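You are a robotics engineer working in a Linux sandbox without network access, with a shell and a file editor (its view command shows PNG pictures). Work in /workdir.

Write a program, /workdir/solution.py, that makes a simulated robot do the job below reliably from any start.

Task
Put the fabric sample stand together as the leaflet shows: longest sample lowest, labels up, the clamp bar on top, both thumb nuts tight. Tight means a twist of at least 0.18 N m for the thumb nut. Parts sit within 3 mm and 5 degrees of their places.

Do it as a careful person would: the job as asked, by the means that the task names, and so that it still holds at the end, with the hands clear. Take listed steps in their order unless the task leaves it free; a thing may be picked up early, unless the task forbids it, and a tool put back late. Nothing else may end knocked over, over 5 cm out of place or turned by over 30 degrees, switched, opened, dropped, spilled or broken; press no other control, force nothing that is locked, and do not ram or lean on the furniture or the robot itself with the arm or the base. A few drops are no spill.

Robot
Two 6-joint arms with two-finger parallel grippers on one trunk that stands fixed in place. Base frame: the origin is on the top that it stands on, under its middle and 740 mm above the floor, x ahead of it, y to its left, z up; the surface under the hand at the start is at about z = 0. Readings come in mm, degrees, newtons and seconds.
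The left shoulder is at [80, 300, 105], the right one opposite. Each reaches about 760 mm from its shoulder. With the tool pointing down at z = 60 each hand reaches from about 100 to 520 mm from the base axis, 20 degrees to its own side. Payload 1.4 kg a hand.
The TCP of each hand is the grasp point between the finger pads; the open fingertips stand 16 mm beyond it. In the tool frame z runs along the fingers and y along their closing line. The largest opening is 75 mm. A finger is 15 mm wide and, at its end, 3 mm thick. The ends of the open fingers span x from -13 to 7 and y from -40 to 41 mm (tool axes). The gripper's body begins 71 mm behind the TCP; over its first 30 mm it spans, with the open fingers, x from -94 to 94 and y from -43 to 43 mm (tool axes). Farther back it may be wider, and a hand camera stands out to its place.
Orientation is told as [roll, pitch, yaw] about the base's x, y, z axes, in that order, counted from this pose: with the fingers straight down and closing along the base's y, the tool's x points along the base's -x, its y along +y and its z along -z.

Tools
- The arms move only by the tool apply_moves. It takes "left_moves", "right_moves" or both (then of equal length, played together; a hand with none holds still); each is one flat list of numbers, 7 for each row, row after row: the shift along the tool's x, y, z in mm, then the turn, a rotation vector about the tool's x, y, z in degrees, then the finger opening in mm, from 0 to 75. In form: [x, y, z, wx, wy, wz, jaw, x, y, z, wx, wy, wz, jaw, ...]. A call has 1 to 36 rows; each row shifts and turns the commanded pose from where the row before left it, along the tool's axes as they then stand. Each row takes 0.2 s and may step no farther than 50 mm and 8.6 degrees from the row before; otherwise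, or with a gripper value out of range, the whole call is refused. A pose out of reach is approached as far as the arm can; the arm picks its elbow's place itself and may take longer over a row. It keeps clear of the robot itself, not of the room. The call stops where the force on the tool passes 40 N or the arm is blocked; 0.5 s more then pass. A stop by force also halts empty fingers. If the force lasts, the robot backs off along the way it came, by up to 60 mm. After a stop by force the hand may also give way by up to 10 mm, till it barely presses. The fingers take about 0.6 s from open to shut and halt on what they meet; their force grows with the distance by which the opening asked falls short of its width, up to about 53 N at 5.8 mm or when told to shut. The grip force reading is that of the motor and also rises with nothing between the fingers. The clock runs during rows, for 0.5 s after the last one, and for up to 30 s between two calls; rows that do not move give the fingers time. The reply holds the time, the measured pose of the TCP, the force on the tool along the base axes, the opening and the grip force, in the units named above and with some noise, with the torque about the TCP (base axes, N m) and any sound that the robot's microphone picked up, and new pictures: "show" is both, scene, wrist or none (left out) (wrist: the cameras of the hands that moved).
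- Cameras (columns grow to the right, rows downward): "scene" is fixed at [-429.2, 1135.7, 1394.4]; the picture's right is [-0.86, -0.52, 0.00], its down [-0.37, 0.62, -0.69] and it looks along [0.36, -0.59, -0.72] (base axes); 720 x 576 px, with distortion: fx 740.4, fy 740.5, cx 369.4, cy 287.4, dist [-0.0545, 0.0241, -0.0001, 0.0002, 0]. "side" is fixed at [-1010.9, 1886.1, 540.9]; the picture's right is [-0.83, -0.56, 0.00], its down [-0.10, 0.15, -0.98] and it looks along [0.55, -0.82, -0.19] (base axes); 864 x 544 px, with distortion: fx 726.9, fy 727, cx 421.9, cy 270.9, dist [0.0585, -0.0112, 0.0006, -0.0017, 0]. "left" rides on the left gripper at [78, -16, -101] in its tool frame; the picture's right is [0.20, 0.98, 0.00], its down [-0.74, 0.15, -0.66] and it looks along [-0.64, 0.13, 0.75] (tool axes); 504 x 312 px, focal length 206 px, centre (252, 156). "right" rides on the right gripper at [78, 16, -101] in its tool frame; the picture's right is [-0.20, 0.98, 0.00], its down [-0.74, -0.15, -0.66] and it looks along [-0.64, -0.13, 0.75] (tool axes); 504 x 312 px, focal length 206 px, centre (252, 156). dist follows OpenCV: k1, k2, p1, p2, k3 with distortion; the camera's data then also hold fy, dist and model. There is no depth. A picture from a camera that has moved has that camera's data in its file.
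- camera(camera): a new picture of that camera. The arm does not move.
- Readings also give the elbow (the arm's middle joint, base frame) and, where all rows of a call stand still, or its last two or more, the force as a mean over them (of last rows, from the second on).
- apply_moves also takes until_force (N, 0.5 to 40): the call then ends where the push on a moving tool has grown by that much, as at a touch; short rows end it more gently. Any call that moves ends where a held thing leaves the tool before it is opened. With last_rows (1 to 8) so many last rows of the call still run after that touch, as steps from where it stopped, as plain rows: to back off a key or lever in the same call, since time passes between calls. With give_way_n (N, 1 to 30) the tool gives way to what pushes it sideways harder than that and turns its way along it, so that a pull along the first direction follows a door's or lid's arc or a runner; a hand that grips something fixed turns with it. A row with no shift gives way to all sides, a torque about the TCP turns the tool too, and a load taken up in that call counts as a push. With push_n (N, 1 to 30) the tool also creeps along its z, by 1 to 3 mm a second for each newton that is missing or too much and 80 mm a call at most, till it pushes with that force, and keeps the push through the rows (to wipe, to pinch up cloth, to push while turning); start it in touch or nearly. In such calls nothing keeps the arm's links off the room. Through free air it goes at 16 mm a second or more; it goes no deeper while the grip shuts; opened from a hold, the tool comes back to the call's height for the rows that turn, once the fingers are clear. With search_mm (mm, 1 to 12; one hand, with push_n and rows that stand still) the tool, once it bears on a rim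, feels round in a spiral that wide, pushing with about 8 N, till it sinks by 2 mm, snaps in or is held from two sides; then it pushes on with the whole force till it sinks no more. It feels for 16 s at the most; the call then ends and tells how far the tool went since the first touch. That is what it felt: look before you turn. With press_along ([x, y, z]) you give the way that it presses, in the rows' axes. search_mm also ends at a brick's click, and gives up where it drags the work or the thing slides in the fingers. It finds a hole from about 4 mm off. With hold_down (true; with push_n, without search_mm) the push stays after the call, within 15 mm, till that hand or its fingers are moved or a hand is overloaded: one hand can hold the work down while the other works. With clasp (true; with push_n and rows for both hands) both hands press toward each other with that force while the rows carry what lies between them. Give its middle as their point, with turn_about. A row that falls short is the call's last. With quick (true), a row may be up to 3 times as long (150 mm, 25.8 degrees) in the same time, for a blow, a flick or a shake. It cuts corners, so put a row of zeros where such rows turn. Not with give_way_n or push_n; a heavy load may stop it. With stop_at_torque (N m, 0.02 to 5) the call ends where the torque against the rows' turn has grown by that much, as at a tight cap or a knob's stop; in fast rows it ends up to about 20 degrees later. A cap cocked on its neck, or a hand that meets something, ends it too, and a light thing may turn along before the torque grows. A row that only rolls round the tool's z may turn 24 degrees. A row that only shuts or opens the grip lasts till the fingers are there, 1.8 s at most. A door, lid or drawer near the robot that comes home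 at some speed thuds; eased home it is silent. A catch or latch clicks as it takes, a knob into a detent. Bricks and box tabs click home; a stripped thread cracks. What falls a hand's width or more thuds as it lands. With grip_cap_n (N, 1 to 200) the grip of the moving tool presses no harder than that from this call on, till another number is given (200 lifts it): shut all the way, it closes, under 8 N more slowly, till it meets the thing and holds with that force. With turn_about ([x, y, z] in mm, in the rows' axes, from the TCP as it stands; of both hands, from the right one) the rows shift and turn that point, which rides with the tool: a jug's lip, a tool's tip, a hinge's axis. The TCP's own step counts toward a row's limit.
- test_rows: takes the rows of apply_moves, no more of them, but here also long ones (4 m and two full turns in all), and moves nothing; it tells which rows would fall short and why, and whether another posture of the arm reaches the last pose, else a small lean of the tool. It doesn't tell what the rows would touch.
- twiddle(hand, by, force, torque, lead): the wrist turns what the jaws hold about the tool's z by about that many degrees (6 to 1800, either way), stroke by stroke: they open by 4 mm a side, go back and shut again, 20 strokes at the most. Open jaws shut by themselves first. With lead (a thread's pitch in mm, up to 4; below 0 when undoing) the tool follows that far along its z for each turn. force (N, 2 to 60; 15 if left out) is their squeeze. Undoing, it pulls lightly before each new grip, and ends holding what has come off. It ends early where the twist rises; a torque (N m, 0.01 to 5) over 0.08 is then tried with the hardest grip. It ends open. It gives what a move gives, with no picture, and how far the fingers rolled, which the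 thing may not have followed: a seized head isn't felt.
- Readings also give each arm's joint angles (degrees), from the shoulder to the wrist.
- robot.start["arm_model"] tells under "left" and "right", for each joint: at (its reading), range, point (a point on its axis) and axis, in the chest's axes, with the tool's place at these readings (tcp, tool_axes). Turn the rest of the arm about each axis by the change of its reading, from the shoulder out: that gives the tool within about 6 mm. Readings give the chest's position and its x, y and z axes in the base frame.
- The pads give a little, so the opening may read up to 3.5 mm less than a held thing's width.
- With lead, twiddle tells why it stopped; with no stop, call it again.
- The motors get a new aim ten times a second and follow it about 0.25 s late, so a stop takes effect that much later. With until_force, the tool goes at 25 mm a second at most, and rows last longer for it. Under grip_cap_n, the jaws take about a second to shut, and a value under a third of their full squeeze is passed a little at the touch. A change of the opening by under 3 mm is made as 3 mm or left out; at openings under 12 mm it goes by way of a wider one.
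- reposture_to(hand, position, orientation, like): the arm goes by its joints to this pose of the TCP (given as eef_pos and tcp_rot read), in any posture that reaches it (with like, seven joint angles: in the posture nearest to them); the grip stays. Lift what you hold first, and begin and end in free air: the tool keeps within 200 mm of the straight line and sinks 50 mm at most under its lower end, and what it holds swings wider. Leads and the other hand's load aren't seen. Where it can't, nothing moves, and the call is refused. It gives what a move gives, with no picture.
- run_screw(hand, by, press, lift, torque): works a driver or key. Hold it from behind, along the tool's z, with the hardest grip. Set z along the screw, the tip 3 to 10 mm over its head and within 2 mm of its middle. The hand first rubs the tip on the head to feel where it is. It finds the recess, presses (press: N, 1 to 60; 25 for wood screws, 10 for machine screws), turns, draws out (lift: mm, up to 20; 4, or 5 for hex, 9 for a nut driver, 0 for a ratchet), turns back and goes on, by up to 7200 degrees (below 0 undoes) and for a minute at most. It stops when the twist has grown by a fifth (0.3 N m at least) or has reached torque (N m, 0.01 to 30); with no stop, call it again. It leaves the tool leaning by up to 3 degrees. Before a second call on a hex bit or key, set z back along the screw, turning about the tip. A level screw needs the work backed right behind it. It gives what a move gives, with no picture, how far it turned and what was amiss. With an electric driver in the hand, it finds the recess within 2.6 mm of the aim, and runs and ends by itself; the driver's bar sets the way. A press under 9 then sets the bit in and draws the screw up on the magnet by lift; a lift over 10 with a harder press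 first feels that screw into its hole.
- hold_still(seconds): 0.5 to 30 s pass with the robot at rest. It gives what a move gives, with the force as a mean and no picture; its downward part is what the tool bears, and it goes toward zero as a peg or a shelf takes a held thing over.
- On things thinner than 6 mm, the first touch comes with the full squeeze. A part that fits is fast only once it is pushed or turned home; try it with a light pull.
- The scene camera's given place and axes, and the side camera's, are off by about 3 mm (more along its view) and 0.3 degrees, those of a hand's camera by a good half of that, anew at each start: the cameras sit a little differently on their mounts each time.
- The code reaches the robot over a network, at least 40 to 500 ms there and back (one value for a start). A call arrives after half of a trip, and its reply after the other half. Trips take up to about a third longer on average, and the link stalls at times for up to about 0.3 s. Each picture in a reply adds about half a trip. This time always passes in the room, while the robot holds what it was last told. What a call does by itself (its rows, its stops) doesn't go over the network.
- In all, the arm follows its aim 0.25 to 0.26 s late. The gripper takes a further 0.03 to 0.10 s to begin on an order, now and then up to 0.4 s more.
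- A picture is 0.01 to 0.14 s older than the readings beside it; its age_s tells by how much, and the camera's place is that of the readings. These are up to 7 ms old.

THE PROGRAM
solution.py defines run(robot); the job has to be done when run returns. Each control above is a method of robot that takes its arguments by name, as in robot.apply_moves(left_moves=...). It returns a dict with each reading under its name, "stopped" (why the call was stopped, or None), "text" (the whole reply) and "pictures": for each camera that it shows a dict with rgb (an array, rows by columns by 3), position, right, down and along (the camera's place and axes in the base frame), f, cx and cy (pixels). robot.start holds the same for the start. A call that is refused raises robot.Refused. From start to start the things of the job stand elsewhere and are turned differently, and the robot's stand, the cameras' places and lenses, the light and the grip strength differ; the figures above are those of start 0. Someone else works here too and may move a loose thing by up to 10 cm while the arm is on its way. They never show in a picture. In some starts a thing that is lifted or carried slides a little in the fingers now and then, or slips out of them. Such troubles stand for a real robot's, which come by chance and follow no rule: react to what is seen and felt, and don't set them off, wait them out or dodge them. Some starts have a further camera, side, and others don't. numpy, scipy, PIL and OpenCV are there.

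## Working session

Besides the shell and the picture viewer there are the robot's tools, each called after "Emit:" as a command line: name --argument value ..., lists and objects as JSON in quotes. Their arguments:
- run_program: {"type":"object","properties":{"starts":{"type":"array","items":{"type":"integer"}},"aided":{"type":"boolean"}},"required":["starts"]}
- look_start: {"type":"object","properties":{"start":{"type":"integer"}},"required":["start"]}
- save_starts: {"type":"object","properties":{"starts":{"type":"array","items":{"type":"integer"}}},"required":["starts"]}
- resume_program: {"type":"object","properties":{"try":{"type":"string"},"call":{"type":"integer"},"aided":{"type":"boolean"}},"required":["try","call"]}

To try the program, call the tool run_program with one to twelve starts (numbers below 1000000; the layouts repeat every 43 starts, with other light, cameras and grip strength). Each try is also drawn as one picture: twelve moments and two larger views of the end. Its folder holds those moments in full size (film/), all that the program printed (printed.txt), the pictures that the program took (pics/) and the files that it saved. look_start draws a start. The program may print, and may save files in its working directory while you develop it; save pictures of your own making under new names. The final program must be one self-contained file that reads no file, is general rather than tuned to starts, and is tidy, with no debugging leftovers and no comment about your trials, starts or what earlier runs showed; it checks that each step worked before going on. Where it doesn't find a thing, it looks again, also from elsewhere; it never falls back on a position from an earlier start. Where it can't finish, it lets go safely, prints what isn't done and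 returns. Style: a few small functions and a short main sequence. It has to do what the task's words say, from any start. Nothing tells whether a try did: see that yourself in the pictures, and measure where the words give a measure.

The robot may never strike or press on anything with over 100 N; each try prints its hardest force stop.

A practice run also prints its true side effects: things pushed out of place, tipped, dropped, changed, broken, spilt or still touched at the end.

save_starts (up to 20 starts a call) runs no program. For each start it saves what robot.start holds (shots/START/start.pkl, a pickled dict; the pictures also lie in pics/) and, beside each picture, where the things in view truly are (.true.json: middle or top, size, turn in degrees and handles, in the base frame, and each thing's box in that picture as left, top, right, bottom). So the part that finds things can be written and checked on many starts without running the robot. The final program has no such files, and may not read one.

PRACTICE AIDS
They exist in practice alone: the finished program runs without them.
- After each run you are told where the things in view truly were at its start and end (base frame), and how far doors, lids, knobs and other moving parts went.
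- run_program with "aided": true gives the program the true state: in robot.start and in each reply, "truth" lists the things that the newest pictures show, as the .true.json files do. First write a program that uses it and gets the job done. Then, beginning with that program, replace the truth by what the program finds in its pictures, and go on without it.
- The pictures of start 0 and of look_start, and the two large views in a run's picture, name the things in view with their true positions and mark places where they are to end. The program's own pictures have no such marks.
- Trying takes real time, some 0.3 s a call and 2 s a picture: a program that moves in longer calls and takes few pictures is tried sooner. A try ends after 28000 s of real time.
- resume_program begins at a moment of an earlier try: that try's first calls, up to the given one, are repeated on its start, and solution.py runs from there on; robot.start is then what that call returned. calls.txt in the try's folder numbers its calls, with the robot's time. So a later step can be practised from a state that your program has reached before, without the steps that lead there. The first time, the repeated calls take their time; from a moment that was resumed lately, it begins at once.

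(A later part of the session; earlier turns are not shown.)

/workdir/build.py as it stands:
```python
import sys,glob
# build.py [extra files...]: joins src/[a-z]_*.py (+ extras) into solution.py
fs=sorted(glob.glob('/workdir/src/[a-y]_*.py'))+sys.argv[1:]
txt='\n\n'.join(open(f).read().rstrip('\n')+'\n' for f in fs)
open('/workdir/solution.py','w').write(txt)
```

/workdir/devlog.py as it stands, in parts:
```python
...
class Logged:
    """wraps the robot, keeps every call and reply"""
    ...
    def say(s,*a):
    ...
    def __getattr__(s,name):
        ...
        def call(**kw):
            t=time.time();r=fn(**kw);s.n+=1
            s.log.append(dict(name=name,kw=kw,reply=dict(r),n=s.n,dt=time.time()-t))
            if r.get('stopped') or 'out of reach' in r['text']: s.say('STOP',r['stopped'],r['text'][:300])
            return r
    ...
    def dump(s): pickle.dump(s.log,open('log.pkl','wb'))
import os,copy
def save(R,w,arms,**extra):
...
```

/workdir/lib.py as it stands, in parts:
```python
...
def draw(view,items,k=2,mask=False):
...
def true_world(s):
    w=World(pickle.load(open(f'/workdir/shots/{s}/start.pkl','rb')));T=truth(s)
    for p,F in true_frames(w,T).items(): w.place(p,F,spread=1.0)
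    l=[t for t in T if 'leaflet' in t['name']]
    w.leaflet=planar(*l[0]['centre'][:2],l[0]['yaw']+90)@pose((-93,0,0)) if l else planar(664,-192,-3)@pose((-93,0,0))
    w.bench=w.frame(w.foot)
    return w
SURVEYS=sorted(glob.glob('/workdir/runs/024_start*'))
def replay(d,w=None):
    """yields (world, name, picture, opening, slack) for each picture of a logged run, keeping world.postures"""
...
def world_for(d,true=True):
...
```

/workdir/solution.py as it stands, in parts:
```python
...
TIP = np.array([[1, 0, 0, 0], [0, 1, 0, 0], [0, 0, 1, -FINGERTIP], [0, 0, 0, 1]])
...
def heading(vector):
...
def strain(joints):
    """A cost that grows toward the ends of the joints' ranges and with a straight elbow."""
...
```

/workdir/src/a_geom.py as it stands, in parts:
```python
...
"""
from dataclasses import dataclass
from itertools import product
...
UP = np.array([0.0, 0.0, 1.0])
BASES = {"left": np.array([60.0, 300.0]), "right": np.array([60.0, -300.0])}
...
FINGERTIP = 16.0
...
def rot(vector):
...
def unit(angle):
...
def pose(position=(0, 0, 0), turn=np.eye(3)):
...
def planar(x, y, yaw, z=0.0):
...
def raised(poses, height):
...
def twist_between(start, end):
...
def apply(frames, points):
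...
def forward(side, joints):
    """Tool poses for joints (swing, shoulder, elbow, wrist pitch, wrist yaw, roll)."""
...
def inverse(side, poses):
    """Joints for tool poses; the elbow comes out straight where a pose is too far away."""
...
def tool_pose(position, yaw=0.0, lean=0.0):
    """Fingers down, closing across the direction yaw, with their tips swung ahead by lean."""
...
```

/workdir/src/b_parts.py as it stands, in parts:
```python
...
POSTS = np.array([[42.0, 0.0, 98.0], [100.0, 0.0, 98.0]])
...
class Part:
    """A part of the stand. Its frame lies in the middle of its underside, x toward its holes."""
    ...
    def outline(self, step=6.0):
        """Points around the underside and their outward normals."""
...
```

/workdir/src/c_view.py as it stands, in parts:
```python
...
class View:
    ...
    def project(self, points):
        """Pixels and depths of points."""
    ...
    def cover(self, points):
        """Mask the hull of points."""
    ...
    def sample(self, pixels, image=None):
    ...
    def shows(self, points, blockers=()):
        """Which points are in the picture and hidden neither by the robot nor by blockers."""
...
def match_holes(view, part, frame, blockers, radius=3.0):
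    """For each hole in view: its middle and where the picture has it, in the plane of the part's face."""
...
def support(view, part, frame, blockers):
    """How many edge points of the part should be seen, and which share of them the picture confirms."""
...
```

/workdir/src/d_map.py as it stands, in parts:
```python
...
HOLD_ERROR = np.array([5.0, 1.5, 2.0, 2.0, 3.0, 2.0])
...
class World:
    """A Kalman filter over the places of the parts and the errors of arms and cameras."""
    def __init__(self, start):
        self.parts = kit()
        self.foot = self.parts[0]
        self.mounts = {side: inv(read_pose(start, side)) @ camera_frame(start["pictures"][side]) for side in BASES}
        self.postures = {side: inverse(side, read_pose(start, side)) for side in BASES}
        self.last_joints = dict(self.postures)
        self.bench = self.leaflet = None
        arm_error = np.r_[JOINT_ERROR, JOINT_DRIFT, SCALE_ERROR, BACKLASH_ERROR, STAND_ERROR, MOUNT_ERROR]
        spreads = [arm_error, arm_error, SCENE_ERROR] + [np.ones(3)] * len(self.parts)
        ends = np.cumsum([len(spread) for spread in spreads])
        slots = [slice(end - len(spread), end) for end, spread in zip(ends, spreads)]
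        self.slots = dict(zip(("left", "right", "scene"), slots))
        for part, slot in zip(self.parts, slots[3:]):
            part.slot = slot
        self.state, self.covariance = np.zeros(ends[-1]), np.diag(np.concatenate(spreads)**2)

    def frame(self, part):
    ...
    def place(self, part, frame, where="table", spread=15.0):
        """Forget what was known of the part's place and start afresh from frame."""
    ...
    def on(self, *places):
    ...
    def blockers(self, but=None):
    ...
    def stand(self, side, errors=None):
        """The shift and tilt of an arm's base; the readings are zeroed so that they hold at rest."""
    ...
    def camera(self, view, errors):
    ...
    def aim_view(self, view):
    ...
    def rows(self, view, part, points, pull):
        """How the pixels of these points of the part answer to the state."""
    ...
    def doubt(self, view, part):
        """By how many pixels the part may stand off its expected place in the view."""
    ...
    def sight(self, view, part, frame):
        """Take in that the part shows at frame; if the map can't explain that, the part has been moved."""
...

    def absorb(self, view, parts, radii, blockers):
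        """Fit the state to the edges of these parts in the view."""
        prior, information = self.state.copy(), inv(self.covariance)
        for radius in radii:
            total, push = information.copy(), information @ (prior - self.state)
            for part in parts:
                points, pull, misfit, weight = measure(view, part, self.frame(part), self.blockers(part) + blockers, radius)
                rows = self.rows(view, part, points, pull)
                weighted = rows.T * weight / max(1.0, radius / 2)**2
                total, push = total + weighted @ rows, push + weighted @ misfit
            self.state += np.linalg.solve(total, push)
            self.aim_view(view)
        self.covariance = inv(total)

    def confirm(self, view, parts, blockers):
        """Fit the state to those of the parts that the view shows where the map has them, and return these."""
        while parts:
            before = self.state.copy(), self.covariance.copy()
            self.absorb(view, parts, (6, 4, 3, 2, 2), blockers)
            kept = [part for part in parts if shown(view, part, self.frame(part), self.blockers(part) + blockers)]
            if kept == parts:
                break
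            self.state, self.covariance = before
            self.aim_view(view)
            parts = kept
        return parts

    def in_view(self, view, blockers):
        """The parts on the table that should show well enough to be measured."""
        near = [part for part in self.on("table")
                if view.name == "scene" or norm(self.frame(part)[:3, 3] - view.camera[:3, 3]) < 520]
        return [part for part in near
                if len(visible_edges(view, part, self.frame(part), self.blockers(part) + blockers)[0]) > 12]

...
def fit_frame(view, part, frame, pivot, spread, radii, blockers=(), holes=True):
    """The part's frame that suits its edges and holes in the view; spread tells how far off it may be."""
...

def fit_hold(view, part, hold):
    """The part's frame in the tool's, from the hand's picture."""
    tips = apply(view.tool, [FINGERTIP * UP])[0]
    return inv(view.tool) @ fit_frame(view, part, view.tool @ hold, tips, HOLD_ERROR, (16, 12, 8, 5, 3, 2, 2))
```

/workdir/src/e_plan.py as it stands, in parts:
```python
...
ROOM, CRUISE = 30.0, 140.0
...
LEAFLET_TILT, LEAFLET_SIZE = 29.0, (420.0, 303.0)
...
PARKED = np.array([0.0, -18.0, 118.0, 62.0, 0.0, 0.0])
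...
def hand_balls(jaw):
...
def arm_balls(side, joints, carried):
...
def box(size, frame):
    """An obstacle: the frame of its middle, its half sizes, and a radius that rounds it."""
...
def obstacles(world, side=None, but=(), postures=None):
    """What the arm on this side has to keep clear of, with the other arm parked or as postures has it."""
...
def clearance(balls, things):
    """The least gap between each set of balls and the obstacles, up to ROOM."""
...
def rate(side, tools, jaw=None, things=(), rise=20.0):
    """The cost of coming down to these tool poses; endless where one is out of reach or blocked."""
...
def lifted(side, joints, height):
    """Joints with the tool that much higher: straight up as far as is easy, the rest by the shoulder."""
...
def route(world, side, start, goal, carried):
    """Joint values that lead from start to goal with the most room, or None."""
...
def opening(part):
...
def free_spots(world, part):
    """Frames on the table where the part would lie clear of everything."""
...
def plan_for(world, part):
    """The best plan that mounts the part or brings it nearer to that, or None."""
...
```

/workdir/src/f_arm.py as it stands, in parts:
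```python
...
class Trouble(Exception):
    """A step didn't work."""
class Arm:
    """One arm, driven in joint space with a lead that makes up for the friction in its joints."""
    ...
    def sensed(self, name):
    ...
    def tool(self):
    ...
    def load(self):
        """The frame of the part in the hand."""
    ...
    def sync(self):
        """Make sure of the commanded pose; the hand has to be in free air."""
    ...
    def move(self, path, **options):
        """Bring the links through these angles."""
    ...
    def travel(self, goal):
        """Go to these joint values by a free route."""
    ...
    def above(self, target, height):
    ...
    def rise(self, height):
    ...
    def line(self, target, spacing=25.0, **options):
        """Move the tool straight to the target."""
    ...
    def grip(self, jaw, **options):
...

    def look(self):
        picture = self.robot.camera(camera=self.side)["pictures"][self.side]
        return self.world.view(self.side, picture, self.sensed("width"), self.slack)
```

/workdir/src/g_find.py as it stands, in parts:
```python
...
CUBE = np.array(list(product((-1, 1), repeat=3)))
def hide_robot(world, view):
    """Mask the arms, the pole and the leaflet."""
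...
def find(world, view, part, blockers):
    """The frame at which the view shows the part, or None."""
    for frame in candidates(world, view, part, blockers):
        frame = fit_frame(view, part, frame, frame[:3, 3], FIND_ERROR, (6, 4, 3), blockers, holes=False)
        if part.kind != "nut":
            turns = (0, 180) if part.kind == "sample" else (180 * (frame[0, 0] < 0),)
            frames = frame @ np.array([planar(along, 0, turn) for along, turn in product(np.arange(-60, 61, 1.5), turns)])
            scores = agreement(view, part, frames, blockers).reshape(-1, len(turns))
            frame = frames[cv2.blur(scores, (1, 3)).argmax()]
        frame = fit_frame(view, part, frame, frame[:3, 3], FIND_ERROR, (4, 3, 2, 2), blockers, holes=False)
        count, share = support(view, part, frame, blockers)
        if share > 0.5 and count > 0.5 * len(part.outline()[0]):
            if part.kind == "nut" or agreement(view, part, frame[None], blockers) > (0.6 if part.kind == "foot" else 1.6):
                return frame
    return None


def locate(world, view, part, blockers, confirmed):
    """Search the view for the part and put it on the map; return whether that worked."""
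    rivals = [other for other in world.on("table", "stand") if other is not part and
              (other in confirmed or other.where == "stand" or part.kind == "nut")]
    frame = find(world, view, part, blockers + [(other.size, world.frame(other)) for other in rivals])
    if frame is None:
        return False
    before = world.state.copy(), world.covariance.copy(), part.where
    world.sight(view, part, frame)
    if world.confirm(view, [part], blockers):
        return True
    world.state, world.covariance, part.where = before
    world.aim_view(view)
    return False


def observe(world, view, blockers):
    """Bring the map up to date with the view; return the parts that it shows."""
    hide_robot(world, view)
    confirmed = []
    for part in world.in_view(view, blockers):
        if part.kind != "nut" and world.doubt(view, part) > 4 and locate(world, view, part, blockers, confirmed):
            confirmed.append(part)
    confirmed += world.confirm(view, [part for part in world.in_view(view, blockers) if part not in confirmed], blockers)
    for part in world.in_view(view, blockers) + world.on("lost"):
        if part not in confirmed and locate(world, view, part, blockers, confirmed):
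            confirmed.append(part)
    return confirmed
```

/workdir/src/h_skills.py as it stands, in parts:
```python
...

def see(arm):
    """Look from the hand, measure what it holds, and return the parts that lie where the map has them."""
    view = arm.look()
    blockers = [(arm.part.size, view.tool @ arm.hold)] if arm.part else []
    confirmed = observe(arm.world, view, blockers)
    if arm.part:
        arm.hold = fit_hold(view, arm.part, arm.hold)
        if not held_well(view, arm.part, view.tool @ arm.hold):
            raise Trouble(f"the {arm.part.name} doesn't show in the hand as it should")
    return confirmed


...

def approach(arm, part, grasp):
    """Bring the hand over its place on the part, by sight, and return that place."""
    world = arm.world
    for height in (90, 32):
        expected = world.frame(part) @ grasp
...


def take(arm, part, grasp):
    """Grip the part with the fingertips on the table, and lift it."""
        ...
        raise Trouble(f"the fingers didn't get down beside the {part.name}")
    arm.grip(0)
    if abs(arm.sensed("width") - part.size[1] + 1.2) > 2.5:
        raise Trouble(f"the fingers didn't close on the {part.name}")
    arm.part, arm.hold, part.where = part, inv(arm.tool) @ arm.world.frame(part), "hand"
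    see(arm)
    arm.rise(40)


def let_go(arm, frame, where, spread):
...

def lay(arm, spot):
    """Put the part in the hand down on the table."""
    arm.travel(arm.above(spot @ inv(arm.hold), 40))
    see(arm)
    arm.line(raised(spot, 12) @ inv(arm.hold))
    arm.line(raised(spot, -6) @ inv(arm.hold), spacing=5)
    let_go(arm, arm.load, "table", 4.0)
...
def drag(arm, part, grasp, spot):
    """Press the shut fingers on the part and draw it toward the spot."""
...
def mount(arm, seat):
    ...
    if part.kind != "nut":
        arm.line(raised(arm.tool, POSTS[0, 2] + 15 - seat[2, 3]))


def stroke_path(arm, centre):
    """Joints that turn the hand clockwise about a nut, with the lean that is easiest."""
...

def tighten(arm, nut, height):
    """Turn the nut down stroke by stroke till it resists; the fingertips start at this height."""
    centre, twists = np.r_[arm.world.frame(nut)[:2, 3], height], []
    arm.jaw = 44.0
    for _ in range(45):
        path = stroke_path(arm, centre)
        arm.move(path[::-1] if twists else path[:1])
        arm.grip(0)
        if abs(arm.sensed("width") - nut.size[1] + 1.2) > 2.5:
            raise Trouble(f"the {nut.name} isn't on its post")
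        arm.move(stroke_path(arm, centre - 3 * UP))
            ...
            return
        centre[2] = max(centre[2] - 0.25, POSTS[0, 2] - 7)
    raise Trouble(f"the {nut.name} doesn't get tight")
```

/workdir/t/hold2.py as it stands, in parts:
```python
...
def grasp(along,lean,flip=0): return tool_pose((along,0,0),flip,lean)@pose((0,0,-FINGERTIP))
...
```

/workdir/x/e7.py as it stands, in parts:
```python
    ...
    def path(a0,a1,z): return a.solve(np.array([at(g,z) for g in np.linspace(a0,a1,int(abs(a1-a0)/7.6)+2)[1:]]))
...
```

View /workdir/v/m.png

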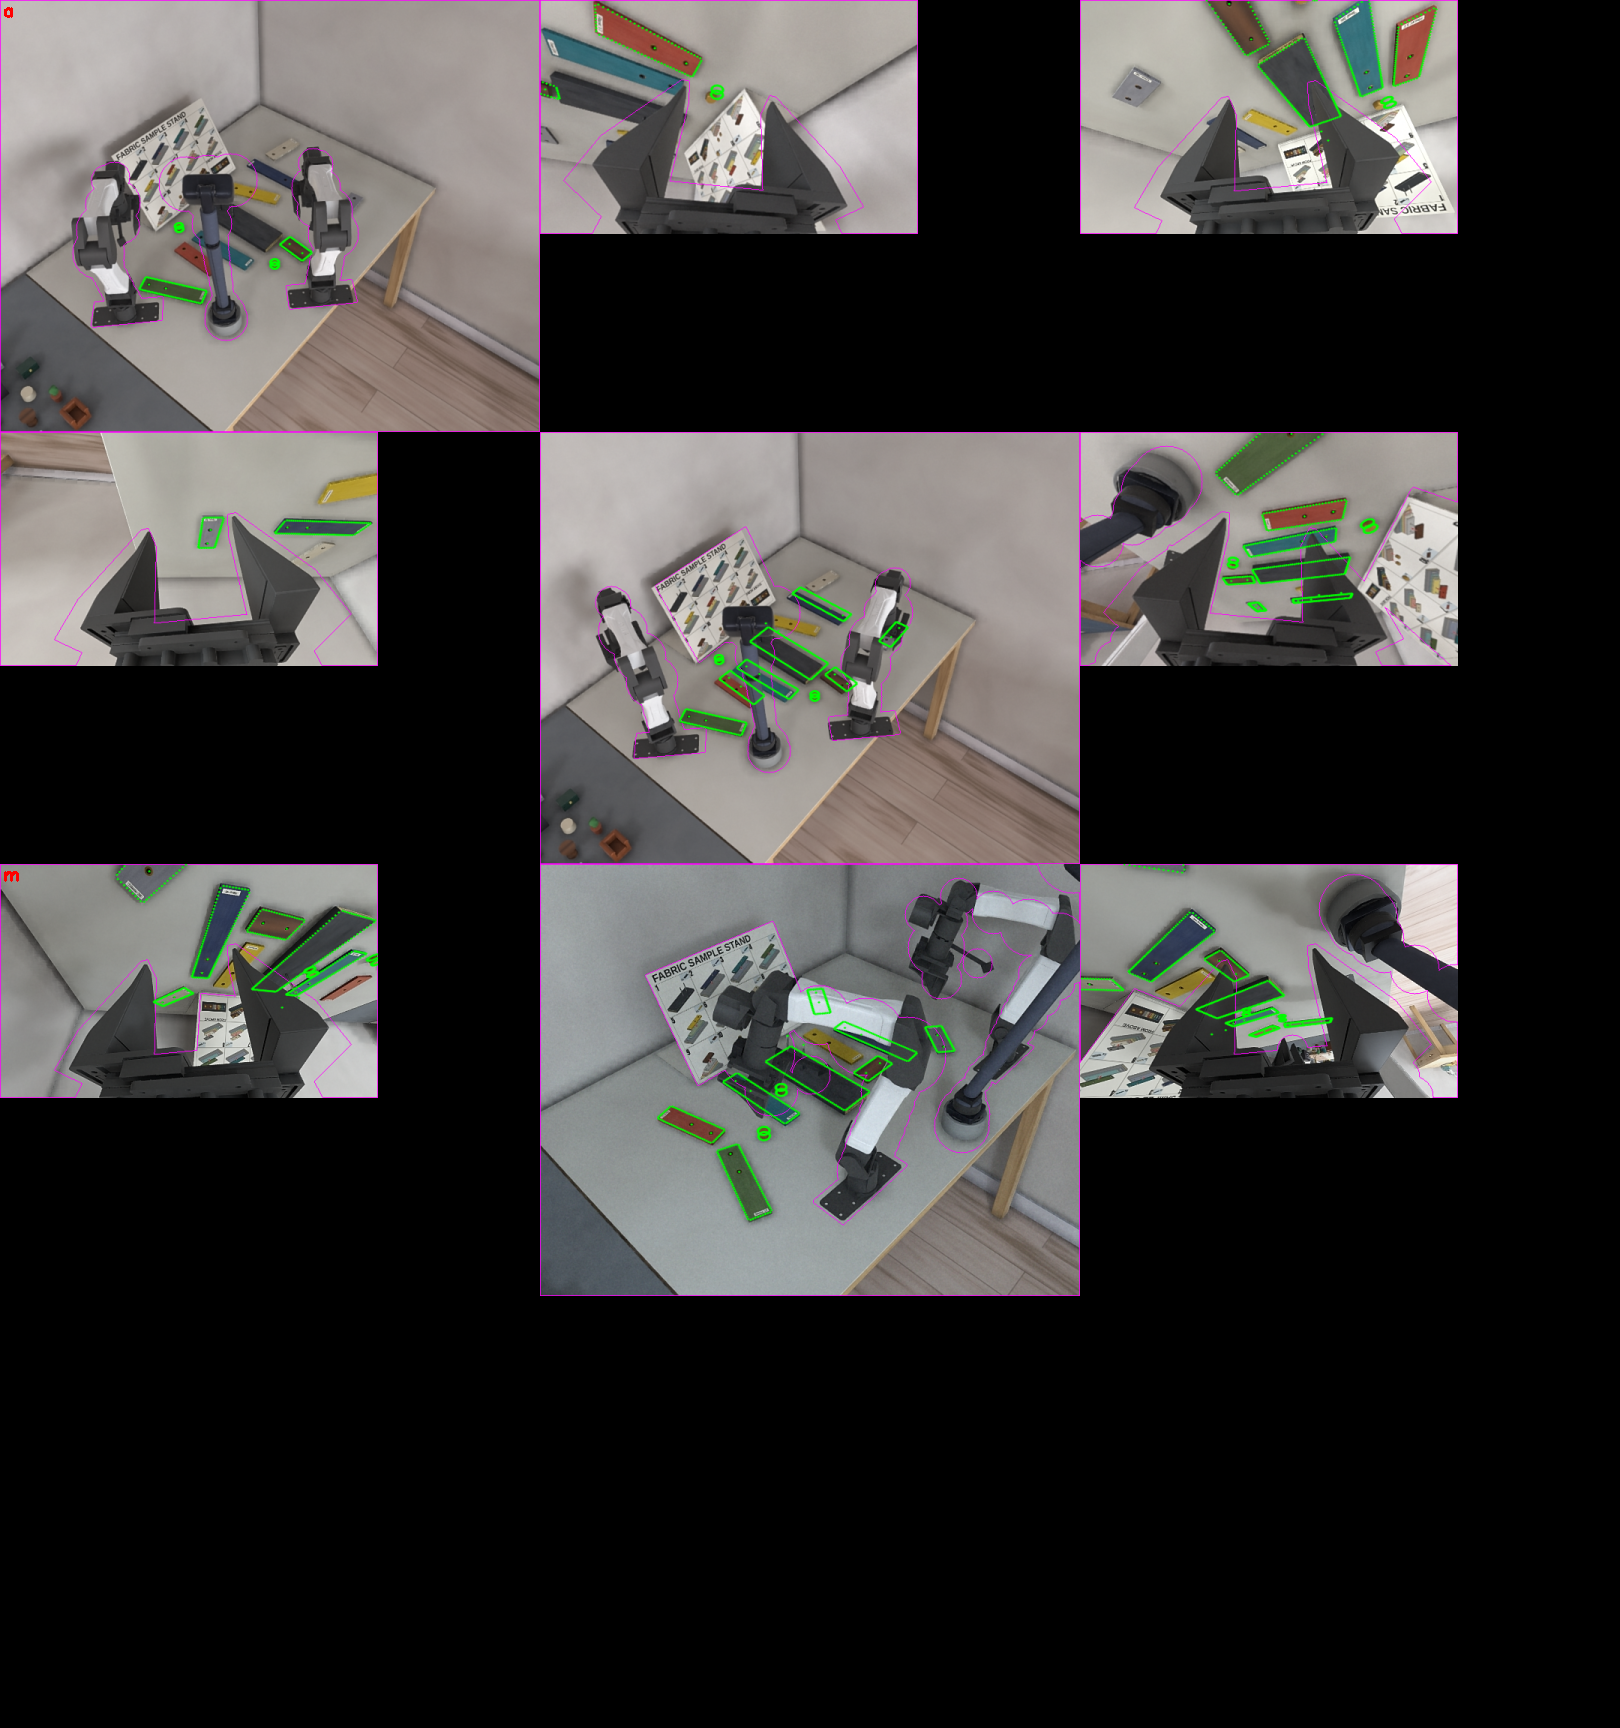

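```bash
cd /workdir && python3 - <<'E'
s=open('src/d_map.py').read()
s=s.replace('''                weighted = rows.T * weight / max(1.0, radius / 2)**2
                total, push''','''                far = np.maximum(1.0, norm(points - view.camera[:3, 3], axis=1) / 280)
                weighted = rows.T * weight / (max(1.0, radius / 2) * far)**2
                total, push''')
open('src/d_map.py','w').write(s)
s=open('src/g_find.py').read()
a=s.index('    confirmed = []\n    for part in world.in_view');b=s.index('    return confirmed',a)
s=s[:a]+'''    confirmed = []
    for part in world.in_view(view, blockers):
        if part.kind != "nut" and world.doubt(view, part) > 4 and locate(world, view, part, blockers, confirmed):
            confirmed.append(part)
    sure = [part for part in world.in_view(view, blockers) if part not in confirmed and world.doubt(view, part) < 4]
    confirmed += world.confirm(view, sure, blockers)
    for part in world.in_view(view, blockers) + world.on("lost"):
        if part not in confirmed and locate(world, view, part, blockers, confirmed):
            confirmed.append(part)
'''+s[b:]
s+='''

def leaflet_scores(views, frames):
    """For frames of the leaflet's lower edge: how clearly the views show a bright board there."""
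    width, height = LEAFLET_SIZE
    rim, normals = Part("board", "board", (width, height, 0), None).outline(step=30)
    upright = pose(turn=rot((0, LEAFLET_TILT, 0)) @ [[0, 0, 1], [1, 0, 0], [0, 1, 0]]) @ pose((0, height / 2, 0))
    points, scores = apply(frames @ upright, np.r_[rim - 5 * normals, rim + 5 * normals]), 0
    for view in views:
        inside, outside = np.split(view.sample(view.project(points)[0]).sum(-1) + 0.01, 2, axis=1)
        seen = np.logical_and(*np.split(view.shows(points), 2, axis=1))
        scores += (np.clip(np.log(inside / outside) / 0.3, -0.5, 1) * seen).sum(1)
    return scores


def find_leaflet(world, views):
    """The frame of the lower edge of the leaflet, which stands behind the foot, or None."""
    best = world.bench @ pose((210, 0, 0))
    for steps, counts in (((8, 8, 3), (5, 16, 5)), ((2, 2, 0.7), (4, 4, 4))):
        grid = product(*(step * np.arange(-count, count + 1) for step, count in zip(steps, counts)))
        frames = best @ np.array([planar(*entry) for entry in grid])
        scores = leaflet_scores(views, frames)
        best = frames[scores.argmax()]
    return best if scores.max() > 20 else None
'''
open('src/g_find.py','w').write(s)
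E
cat > t/lf.py <<'E'
import sys;sys.path.insert(0,'/workdir')
from lib import *
np.set_printoptions(precision=0)
k=int(sys.argv[1])
for d in SURVEYS[k::2]:
    w,tw=world_for(d,False);V=[]
    for i,(n,pic,op,sl) in enumerate(replay(d,w)):
        v=w.view(n,pic,op,sl);ok=observe(w,v,[]);V.append(v)
        if w.bench is None and w.foot.where=='table': w.bench=w.frame(w.foot)
        if i==3: break
    for v in V: w.aim_view(v)
    t=time.time();F=find_leaflet(w,V)
    print(d[-3:],F is not None and (twist_between(tw.leaflet,F)[[0,1,5]],[int(leaflet_scores([v],F[None])[0]) for v in V]),round(time.time()-t,1),twist_between(np.eye(4),inv(tw.bench)@tw.leaflet)[[0,1,5]])
o=[]
for s in range(k,43,2):
    tw=true_world(s);st=pickle.load(open(f'/workdir/shots/{s}/start.pkl','rb'));w=World(st);w.bench=tw.bench
    v=w.view('scene',st['pictures']['scene']);hide_robot(w,v);F=find_leaflet(w,[v,v])
    o.append(f'{s}:'+('-' if F is None else str(twist_between(tw.leaflet,F)[[0,1,5]].round().astype(int)).replace('  ',' ')+str(int(leaflet_scores([v],F[None])[0]))))
print(' '.join(o))
E
export OMP_NUM_THREADS=1 OPENBLAS_NUM_THREADS=1; time (python3 t/lf.py 0 >/tmp/a0 2>&1 & python3 t/lf.py 1 >/tmp/a1 2>&1; wait); cat /tmp/a0 /tmp/a1 | sed 's/array//g' | tr -s ' '
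```

```text
134 (([ 2., 1., -1.]), [42, 43, 13, 7]) 1.3 [229. 71. 1.]
141 (([ 0., 3., -0.]), [35, 38, 13, 12]) 1.3 [212. 8. 0.]
147 (([-3., -5., -0.]), [40, 38, 21, 25]) 0.7 [227. 70. 1.]
151 (([-0., -4., -1.]), [48, 48, 9, 17]) 0.7 [212. -28. -5.]
158 (([-5., 3., -0.]), [35, 37, 27, 15]) 0.7 [218. 13. 1.]
166 (([ 0., -2., -1.]), [42, 42, 9, 11]) 0.9 [227. -8. -1.]
0:[-2 10 1]35 2:[-10 -2 0]37 4:[ 5 -6 0]44 6:[-8 1 0]46 8:[17 -5 -2]29 10:[0 5 1]34 12:[ 2 0 -1]40 14:[-4 -9 -1]31 16:[ 11 -17 0]42 18:[ 9 -2 0]36 20:[ 2 -7 -1]40 22:[ 2 -6 -2]42 24:[-9 2 0]45 26:[ 2 -2 1]48 28:[15 1 1]38 30:[-1 3 1]38 32:[ 3 -7 0]46 34:[ 3 -7 0]42 36:[-4 -7 -1]41 38:[3 0 0]41 40:[ 9 -5 0]38 42:[ 4 -7 0]35
138 (([-4., 5., 0.]), [50, 52, 7, 9]) 1.2 [211. -63. -5.]
143 (([4., 3., 1.]), [51, 45, 12, 16]) 1.5 [206. -7. -3.]
148 (([-1., 4., -1.]), [38, 50, 10, 14]) 1.3 [221. 0. 0.]
157 (([ 2., -2., 1.]), [47, 52, 8, 20]) 1.2 [221. -3. -2.]
163 (([ 1., -1., 0.]), [40, 39, 22, 19]) 0.9 [207. 11. 3.]
169 (([ 4., 1., -1.]), [27, 29, 20, 26]) 0.7 [221. -0. 0.]
1:[-4 -8 -1]32 3:[ 6 -14 1]32 5:[ -3 -23 -2]41 7:[ 1 -8 0]35 9:[-12 1 0]42 11:[-9 -1 0]46 13:[-3 -1 1]42 15:[ 2 -13 1]29 17:[ 1 -1 0]49 19:[-3 0 0]51 21:[ 8 4 -1]36 23:[ 7 7 -2]41 25:[-7 -4 0]44 27:[-1 2 -1]44 29:[-16 13 0]36 31:[ 17 -22 -1]22 33:[ 23 -22 -1]32 35:[-13 4 0]32 37:[ 7 -12 -1]44 39:[ -3 -12 0]35 41:[-3 1 0]47
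real	1m1.330s
user	1m46.036s
sys	0m13.467s
```

```bash
cd /workdir && python3 - <<'E'
import re
s=open('src/d_map.py').read()
s=s.replace('def absorb(self, view, parts, radii, blockers):','def absorb(self, view, parts):').replace('        for radius in radii:\n            total, push','        for radius in (6, 4, 3, 2, 2):\n            total, push')
s=s.replace('self.blockers(part) + blockers','self.blockers(part)').replace('def confirm(self, view, parts, blockers):','def confirm(self, view, parts):').replace('self.absorb(view, parts, (6, 4, 3, 2, 2), blockers)','self.absorb(view, parts)').replace('def in_view(self, view, blockers):','def in_view(self, view):')
a=s.index('def fit_hold')
s=s[:a].rstrip()+'\n'
open('src/d_map.py','w').write(s)

s=open('src/g_find.py').read()
a=s.index('def locate');b=s.index('def leaflet_scores')
s=s[:a]+'''def locate(world, view, part, confirmed):
    """Search the view for the part and put it on the map; return whether that worked."""
    rivals = world.on("table") if part.kind == "nut" else confirmed
    rivals = rivals + world.on("stand") * (part is not world.foot)
    frame = find(world, view, part, [(other.size, world.frame(other)) for other in rivals if other is not part])
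    if frame is None:
        return False
    before = world.state.copy(), world.covariance.copy(), part.where, part.base
    world.sight(view, part, frame)
    if world.confirm(view, [part]):
        return True
    world.state, world.covariance, part.where, part.base = before
    world.aim_view(view)
    return False


def observe(world, view):
    """Bring the map up to date with the view; return the parts that it shows."""
    hide_robot(world, view)
    confirmed = []
    for part in world.in_view(view):
        if part.kind != "nut" and world.doubt(view, part) > 4 and locate(world, view, part, confirmed):
            confirmed.append(part)
    sure = [part for part in world.in_view(view) if part not in confirmed and world.doubt(view, part) < 4]
    confirmed += world.confirm(view, sure)
    for part in world.in_view(view) + world.on("lost"):
        if part not in confirmed and locate(world, view, part, confirmed):
            confirmed.append(part)
    return confirmed


'''+s[b:]
s=s.replace('scores.max() > 20','scores.max() > 45')
open('src/g_find.py','w').write(s)

s=open('src/h_skills.py').read()
a=s.index('def see(');b=s.index('def approach')
s=s[:a]+'''def held_frame(view, part, hold):
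    """Where the view has the part that is held about like this, or None."""
    tips = apply(view.tool, [FINGERTIP * UP])[0]
    frame = fit_frame(view, part, view.tool @ hold, tips, HOLD_ERROR, (16, 12, 8, 5, 3, 2, 2))
    holes = part.kind == "nut" or len(match_holes(view, part, frame, [])) > 0
    return frame if holes and support(view, part, frame, [])[1] > 0.45 else None


def see(arm):
    """Look from the hand, measure what it holds, and return the parts that show on the table."""
    view = arm.look()
    if arm.part is None:
        return observe(arm.world, view)
    frame = held_frame(view, arm.part, arm.hold)
    if frame is None:
        raise Trouble(f"the {arm.part.name} doesn't show in the hand as it should")
    middle, half, _ = box(arm.part.size, frame)
    view.cover(apply(middle, CUBE * (half + 1)))
    in_camera = inv(view.camera) @ frame
    confirmed = observe(arm.world, view)
    arm.hold = inv(view.tool) @ view.camera @ in_camera
    return confirmed


'''+s[b:]
s=s.replace('''    arm.grip(0)
    if abs(arm.sensed("width") - part.size[1] + 1.2) > 2.5:
        raise Trouble(f"the fingers didn't close on the {part.name}")
    arm.part, arm.hold, part.where = part, inv(arm.tool) @ arm.world.frame(part), "hand"
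    see(arm)
    arm.rise(40)
''','''    arm.grip(0)
    view = arm.look()
    frame = held_frame(view, part, inv(arm.tool) @ arm.world.frame(part))
    if frame is None or not arm.grips(part):
        raise Trouble(f"the fingers didn't close on the {part.name} as they should")
    arm.part, arm.hold, part.where = part, inv(view.tool) @ frame, "hand"
    arm.rise(40)
''')
s=s.replace('''        if abs(arm.sensed("width") - nut.size[1] + 1.2) > 2.5:
''','''        if not arm.grips(nut):
''')
s=s.replace('''def lay(arm, spot):
    """Put the part in the hand down on the table."""
    arm.travel(arm.above(spot @ inv(arm.hold), 40))
    see(arm)
''','''def lay(arm, spot):
    """Put the part in the hand down on the table."""
    arm.travel(arm.above(spot @ inv(arm.hold), 40))
    with suppress(Trouble):
        see(arm)
''')
s=s.replace('''def tighten(arm, nut, height):
    """Turn the nut down stroke by stroke till it resists; the fingertips start at this height."""
    centre, twists = np.r_[arm.world.frame(nut)[:2, 3], height], []
    arm.jaw = 44.0
    for _ in range(45):
        path = stroke_path(arm, centre)
        arm.move(path[::-1] if twists else path[:1])
''','''def tighten(arm, nut):
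    """Turn the nut down stroke by stroke till it resists."""
    twists = []
    arm.jaw = 44.0
    for _ in range(45):
        centre = arm.world.frame(nut)[:3, 3] + 5 * UP
        path = stroke_path(arm, centre)
        if not twists:
            arm.travel(lifted(arm.side, path[0], 25))
        arm.move(path[::-1] if twists else path[:1])
''')
s=s.replace('''            return
        centre[2] = max(centre[2] - 0.25, POSTS[0, 2] - 7)
''','''            return arm.rise(30)
        nut.base = max(nut.base - 0.25, POSTS[0, 2] - 12)
''')
s=s.replace('''    if part.kind != "nut":
        arm.line(raised(arm.tool, POSTS[0, 2] + 15 - seat[2, 3]))
''','''    arm.line(raised(arm.tool, POSTS[0, 2] + 15 - seat[2, 3]))
''')
open('src/h_skills.py','w').write(s)

s=open('src/f_arm.py').read()
s=s.replace('''    def look(self):''','''    def grips(self, part):
        return abs(self.sensed("width") - part.size[1] + 1.2) < 2.5

    def look(self):''')
open('src/f_arm.py','w').write(s)
s=open('src/a_geom.py').read().replace('from dataclasses','from contextlib import suppress\nfrom dataclasses');open('src/a_geom.py','w').write(s)
E
cat > src/i_job.py <<'E'
# ---------------------------------------------------------------- the job

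NEAR_LOOKOUTS = [(25, 200, 15), (0, 180, 5), (60, 180, 12), (95, 170, 5)]
FAR_LOOKOUTS = [(-25, 200, 15), (-60, 180, 10), (-5, 300, 15), (35, 320, 20), (75, 300, 15), (-40, 320, 20), (0, 400, 28)]


class Job:
    """The two arms at work on one stand."""

    def __init__(self, robot):
        self.robot, self.world = robot, World(robot.start)
        self.arms = {side: Arm(robot, self.world, side) for side in BASES}
        self.arm = None

    def call(self, side):
        """The arm on this side, with the other one out of its way."""
        if self.arm is not self.arms[side]:
            self.park()
            self.arm = self.arms[side]
            self.arm.sync()
        return self.arm

    def park(self):
        if self.arm and norm(self.arm.joints - PARKED) > 8:
            self.arm.travel(PARKED)

    def overview(self):
        view = self.world.view("scene", self.robot.camera(camera="scene")["pictures"]["scene"])
        observe(self.world, view)
        return view

    def look_from(self, side, joints):
        arm = self.call(side)
        arm.jaw = 75.0
        arm.travel(joints)
        view = arm.look()
        observe(self.world, view)
        return [view, self.overview()]

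    def survey(self):
        """Find the foot, and by it the walls and the leaflet, without reaching out."""
        world, views = self.world, [self.overview()]
        for side in BASES:
            self.call(side).travel(PARKED)
        views.append(self.overview())
        for entry in NEAR_LOOKOUTS:
            for side in BASES:
                views += self.look_from(side, lookout(side, *entry))
            if world.foot.where == "table":
                world.bench = world.frame(world.foot)
                world.leaflet = find_leaflet(world, views)
                if world.leaflet is not None:
                    return
        raise Trouble("the foot or the leaflet is nowhere to be seen")

    def search(self, parts):
        """Look from one place after another, near where they were last seen first, till these parts are found."""
        world = self.world
        places = [(side, lookout(side, *entry)) for entry in NEAR_LOOKOUTS + FAR_LOOKOUTS for side in BASES]
        places = [(side, joints) for side, joints in places
                  if clearance(arm_balls(side, joints, hand_balls(75)), obstacles(world, side)) > 15]
        while places and (lost := [part for part in parts if part.where == "lost"]):
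            misses = [norm(forward(*place)[:2, 3] - world.frame(lost[0])[:2, 3]) for place in places]
            self.attempt(self.look_from, *places.pop(np.argmin(misses)))

    def attempt(self, step, *arguments):
        """Try a step; if it goes wrong, get the hand free and empty. Return what the step returns, or None."""
        try:
            return step(*arguments)
        except (Trouble, self.robot.Refused) as trouble:
            print(trouble)
        for _ in range(3):
            with suppress(Trouble, self.robot.Refused):
                return recover(self.arm)
        raise Trouble(f"the {self.arm.side} arm can't get free")

    def advance(self, part):
        """Mount the part, or bring it to where it can be mounted from."""
        plan = plan_for(self.world, part)
        if plan is None:
            part.where = "lost"
            raise Trouble(f"neither arm can get at the {part.name}")
        arm = self.call(plan.side)
        if plan.action == "drag":
            return drag(arm, part, plan.grasp, plan.target)
        take(arm, part, plan.grasp)
        (mount if plan.action == "mount" else lay)(arm, plan.target)

    def assemble(self, part):
        needed = [self.world.foot, part]
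        for _ in range(14):
            self.search(needed)
            if all(thing.where == "table" for thing in needed):
                self.attempt(self.advance, part)
            if part.where == "stand":
                return
        raise Trouble(f"the {part.name} isn't on the stand")

    def fasten(self, nut):
        if not any(self.attempt(tighten, self.arm, nut) for _ in range(4)):
            raise Trouble(f"the {nut.name} isn't tight")


def lookout(side, swing, reach, lean):
    """Joints that hold the hand's camera over the table; swing counts toward the other arm."""
    yaw = swing if side == "right" else -swing
    return inverse(side, tool_pose([*BASES[side], 190] + reach * unit(yaw), yaw, lean))


def run(robot):
    job = Job(robot)
    parts = job.world.parts[1:]
    try:
        job.survey()
        job.search(parts)
        for part in parts:
            job.assemble(part)
            if part.kind == "nut":
                job.fasten(part)
        job.fasten(parts[-2])
        print("The stand is put together and both thumb nuts are tight.")
    except (Trouble, robot.Refused) as trouble:
        print(f"Not finished: {trouble}. Not on the stand:", [part.name for part in parts if part.where != "stand"])
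    with suppress(Trouble):
        job.attempt(job.park)
E
cat >> src/h_skills.py <<'E'


def recover(arm):
    """Get the hand into free air, and lay down what it still holds."""
    world, part = arm.world, arm.part
    if part and arm.sensed("width") < part.size[1] - 8:
        world.place(part, arm.load, "lost")
        arm.part = part = None
    if part is None and arm.jaw == 0:
        arm.grip(min(arm.sensed("width") + 18, 75))
    arm.rise(np.clip(CRUISE - arm.tool[2, 3], 5, 40 if part is None else 100))
    arm.sync()
    if part:
        spots = free_spots(world, part)
        cost = rate(arm.side, spots @ inv(arm.hold), opening(part), obstacles(world, arm.side))
        lay(arm, spots[np.argmin(cost + norm(spots[:, :2, 3] - arm.load[:2, 3], axis=1) / 300)])
E
sed -i 's/            return arm.rise(30)/            arm.rise(30)\n            return True/' src/h_skills.py
cat > t/safe.py <<'E'
import sys;sys.path.insert(0,'/workdir')
from lib import *
# clearance of the blind first moves against the true obstacles
res={}
for s in range(43):
    tw=true_world(s);st=pickle.load(open(f'/workdir/shots/{s}/start.pkl','rb'));w=World(st)
    for side in BASES:
        q=w.postures[side];th=obstacles(tw,side)
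        for k,g in enumerate([PARKED]+[lookout(side,*e) for e in NEAR_LOOKOUTS]):
            path=[q]+route(w,side,q,g,hand_balls(75))
            J=np.concatenate([np.linspace(a,b,20) for a,b in zip(path,path[1:])])
            res.setdefault((side,k),[]).append((round(float(clearance(arm_balls(side,J,hand_balls(75)),th).min())),s));q=PARKED;w.postures[side]=PARKED
for k,v in res.items(): print(k,sorted(v)[:4])
for e in NEAR_LOOKOUTS+FAR_LOOKOUTS: print(e,lookout('right',*e).round())
E
python3 t/safe.py
```

```text
('left', 0) [(5, 18), (29, 34), (30, 0), (30, 1)]
('left', 1) [(30, 0), (30, 1), (30, 2), (30, 3)]
('left', 2) [(30, 0), (30, 1), (30, 2), (30, 3)]
('left', 3) [(30, 0), (30, 1), (30, 2), (30, 3)]
('left', 4) [(30, 0), (30, 1), (30, 2), (30, 3)]
('right', 0) [(30, 0), (30, 1), (30, 2), (30, 3)]
('right', 1) [(30, 0), (30, 1), (30, 2), (30, 3)]
('right', 2) [(30, 0), (30, 1), (30, 2), (30, 3)]
('right', 3) [(3, 29), (30, 0), (30, 1), (30, 2)]
('right', 4) [(10, 29), (30, 0), (30, 1), (30, 2)]
(25, 200, 15) [ 25. -18. 104.  79.  -0.  -0.]
(0, 180, 5) [  0. -13. 100.  88.  -0.   0.]
(60, 180, 12) [ 60. -19. 104.  83.  -0.  -0.]
(95, 170, 5) [ 95. -15. 102.  88.  -0.  -0.]
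(-25, 200, 15) [-25. -18. 104.  79.  -0.  -0.]
(-60, 180, 10) [-60. -17. 103.  84.  -0.  -0.]
(-5, 300, 15) [-5.  4. 85. 76.  0.  0.]
(35, 320, 20) [35.  3. 86. 70. -0. -0.]
(75, 300, 15) [75.  4. 85. 76. -0.  0.]
(-40, 320, 20) [-40.   3.  86.  70.   0.   0.]
(0, 400, 28) [ 0. 13. 76. 62. -0.  0.]
```

```bash
cd /workdir && ls runs/024_start141/pics | head -8; head -c 600 runs/024_start141/calls.txt; df -h /workdir | tail -1; du -sh runs; python3 - <<'E'
s=open('src/i_job.py').read()
s=s.replace('NEAR_LOOKOUTS = [(25, 200, 15), (0, 180, 5), (60, 180, 12), (95, 170, 5)]','NEAR_LOOKOUTS = [(25, 200, 15), (0, 190, 10), (55, 230, 12)]')
s=s.replace('FAR_LOOKOUTS = [(-25, 200, 15), (-60, 180, 10), (-5, 300, 15), (35, 320, 20), (75, 300, 15), (-40, 320, 20), (0, 400, 28)]','''FAR_LOOKOUTS = [(90, 190, 10), (-25, 200, 15), (-60, 190, 10), (-5, 300, 15), (35, 320, 20), (75, 300, 15),
                (-40, 320, 20), (0, 400, 28)]''')
s=s.replace('''        if not any(self.attempt(tighten, self.arm, nut) for _ in range(4)):
''','''        centre = self.world.frame(nut)[:3, 3]
        side = min(BASES, key=lambda side: strain(stroke_path(self.arms[side], centre)).max() + (side != self.arm.side))
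        if not any(self.attempt(tighten, self.call(side), nut) for _ in range(4)):
''')
open('src/i_job.py','w').write(s)
s=open('src/h_skills.py').read()
s=s.replace('''    twists = []
    arm.jaw = 44.0
    for _ in range(45):
        centre = arm.world.frame(nut)[:3, 3] + 5 * UP
        path = stroke_path(arm, centre)
        if not twists:
            arm.travel(lifted(arm.side, path[0], 25))
        arm.move(path[::-1] if twists else path[:1])
''','''    arm.jaw, twists = 44.0, []
    arm.travel(lifted(arm.side, stroke_path(arm, arm.world.frame(nut)[:3, 3])[0], 35))
    see(arm)
    for _ in range(45):
        centre = arm.world.frame(nut)[:3, 3] + 5 * UP
        path = stroke_path(arm, centre)
        arm.move(path[::-1] if twists else path[:1])
''')
open('src/h_skills.py','w').write(s)
E
cat > x/dev.py <<'E'
# development hooks: logging around the skills
import sys;sys.path.insert(0,'/workdir')
import lib,pickle,time,traceback
from devlog import Logged
np.set_printoptions(precision=1,suppress=True,linewidth=200)
R=None;T0=time.time();JOB=[]
def true_of(part):
    for e in R.log[::-1][:3]:
        if 'truth' in e['reply']:
            return [(t['centre'],t['yaw'],t['tilt']) for t in e['reply']['truth'] if t['size'][1]==part.size[0] or part.kind=='nut' and 'nut' in t['name']]
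    return ''
def hook(name,after=None,before=None,owner=None):
    f=getattr(owner,name) if owner else globals()[name]
    def g(*a,**k):
        if before: before(*a,**k)
        r=f(*a,**k)
        if after: after(r,*a,**k)
        return r
    setattr(owner,name,g) if owner else globals().__setitem__(name,g)
def xyz(F): return np.r_[F[:3,3],heading(F[:3,0])]
LAST={}
def seen(r,w,v):
    it=[(p,w.frame(p)) for p in w.on('table','stand')]+([LAST.pop('held')] if 'held' in LAST else [])
    cv2.imwrite(f'd{R.n:04d}.jpg',lib.draw(v,it,1 if v.name=='scene' else 2,True)[...,::-1])
    t=twist_between(LAST['cam'],v.camera)
    R.say('  obs',v.name,f'dcam {norm(t[:3]):.1f} {norm(t[3:]):.1f}',' '.join(p.name[:3]+('' if p in r else '?') for p in w.parts if p in r or p in w.in_view(v)),'| lost',' '.join(p.name[:3] for p in w.on('lost')))
hook('observe',seen,lambda w,v:LAST.update(cam=v.camera))
_fit=fit_frame
def fit_frame(*a,**k):
    LAST['fit']=r=_fit(*a,**k);return r
def held(r,v,p,h):
    F=LAST['fit'];LAST['held']=(p,F)
    R.say('  held' if r is not None else '  HELD-BAD','d',twist_between(h,inv(v.tool)@F),np.round(support(v,p,F,[]),2),'holes',len(match_holes(v,p,F,[])),'tip',apply(inv(F)@v.tool,[[0,0,16]])[0],'load',xyz(F),true_of(p))
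    if r is None: cv2.imwrite(f'd{R.n:04d}.jpg',lib.draw(v,[LAST.pop('held')],2,True)[...,::-1])
hook('held_frame',held)
hook('place',None,lambda w,p,F,where='table',spread=15.:spread==60 and p.where!='lost' and R.say('  REPLACE',p.name,twist_between(w.frame(p),F)[[0,1,5]]),owner=World)
hook('plan_for',lambda r,w,p:R.say(f'PLAN t={time.time()-T0:.0f}',p.name,xyz(w.frame(p)),r and (r.action,r.side,round(float(r.cost),1),xyz(r.grasp@inv(TIP)),round(np.degrees(np.arccos(-r.grasp[2,2]))),xyz(r.target))))
hook('tap',lambda r,a,top,aim:R.say('  tap',np.array(aim),r,'hov z',round(LAST['hz'],1),'rot',twist_between(top,a.load)[3:],'F',a.sensed('ft_force')))
hook('thread',lambda r,a,top:R.say(' threaded',a.side,a.part.name,r,'bias',a.bias,'q',a.joints))
hook('approach',lambda r,a,p,g:R.say(' over',twist_between(r,a.tool),xyz(a.world.frame(p)),true_of(p)))
hook('grip',lambda r,a,j,**k:j or R.say('  grip',a.sensed('width'),a.sensed('finger_force'),'tip',apply(a.tool,[[0,0,16]])[0],'F',a.sensed('ft_force'),'M',a.sensed('moment')),lambda a,j,**k:j and R.say('  open M',a.sensed('moment'),a.sensed('ft_force'),a.sensed('width')),owner=Arm)
hook('let_go',None,lambda a,F,*k:R.say(' let go',xyz(a.load),xyz(F),true_of(a.part)))
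hook('find_leaflet',lambda r,w,v:R.say('LEAFLET',r is not None and xyz(r),'foot',xyz(w.bench)))
hook('dip',None,lambda a,d:LAST.update(hz=d-11),owner=Arm)
hook('__init__',lambda r,j,rb:JOB.append(j),owner=Job)
def keep(j,*a):
    w=j.world;pickle.dump(dict(n=R.n,world={k:v for k,v in vars(w).items() if k not in('parts','foot')},parts=[vars(p) for p in w.parts],arm=j.arm and j.arm.side,
      arms={s:{**{k:v for k,v in vars(a).items() if k not in('robot','world','part','reply')},'part':a.part and w.parts.index(a.part)} for s,a in j.arms.items()}),open(f'ck{R.n:04d}.pkl','wb'))
hook('attempt',None,keep,owner=Job)
_init=Trouble.__init__
def _t(s,*a): _init(s,*a);R.say('TROUBLE',*a)
Trouble.__init__=_t
def restore(j,f):
    d=pickle.load(open(f,'rb'));w=j.world;vars(w).update(d['world'])
    for p,v in zip(w.parts,d['parts']): vars(p).update({k:x for k,x in v.items() if k not in('size','colour')})
    for s,v in d['arms'].items(): vars(j.arms[s]).update(v);j.arms[s].part=v['part'] and w.parts[v['part']]
    j.arm=d['arm'] and j.arms[d['arm']];R.n=d['n']
main=run
def run(robot):
    global R
    R=Logged(robot)
    try: main(R)
    except Exception: R.say(traceback.format_exc());print(traceback.format_exc()[-600:])
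    finally:
        R.say(f'END t={time.time()-T0:.0f} clock',R.log[-1]['reply'].get('clock'),[(s,JOB[0].world.state[JOB[0].world.slots[s]][:6]) for s in BASES]);R.dump()
E
python3 - <<'E'
s=open('/workdir/devlog.py').read()
s=s.replace("s.log.append(dict(name=name,kw=kw,reply=dict(r),n=s.n,dt=time.time()-t))","s.log.append(dict(name=name,kw=kw,reply={**r,'pictures':{k:{a:b for a,b in v.items() if a!='rgb'} for k,v in r.get('pictures',{}).items()}},n=s.n,dt=time.time()-t))")
s=s[:s.index('import os,copy')]
open('/workdir/devlog.py','w').write(s)
E
python3 build.py x/dev.py && python3 -m pyflakes solution.py 2>/dev/null | head; python3 -c "import solution"
```

```text
000_left.json
000_left.png
000_right.json
000_right.png
000_scene.json
000_scene.png
000_side.json
000_side.png
1 1.0 s reposture_to
2 2.8 s apply_moves
3 3.6 s reposture_to
4 5.5 s apply_moves
5 5.6 s camera
6 7.7 s apply_moves
7 7.8 s camera
8 9.7 s apply_moves
9 9.8 s camera
10 12.5 s apply_moves
11 12.6 s camera
12 12.8 s camera
13 16.5 s apply_moves
14 16.6 s camera
15 19.7 s apply_moves
16 22.1 s apply_moves
17 22.2 s camera
18 25.3 s apply_moves
19 27.6 s apply_moves
20 27.7 s camera
21 30.0 s apply_moves
22 30.1 s camera
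/dev/vda        252G  2.3G   79G   3% /
565M	runs
```

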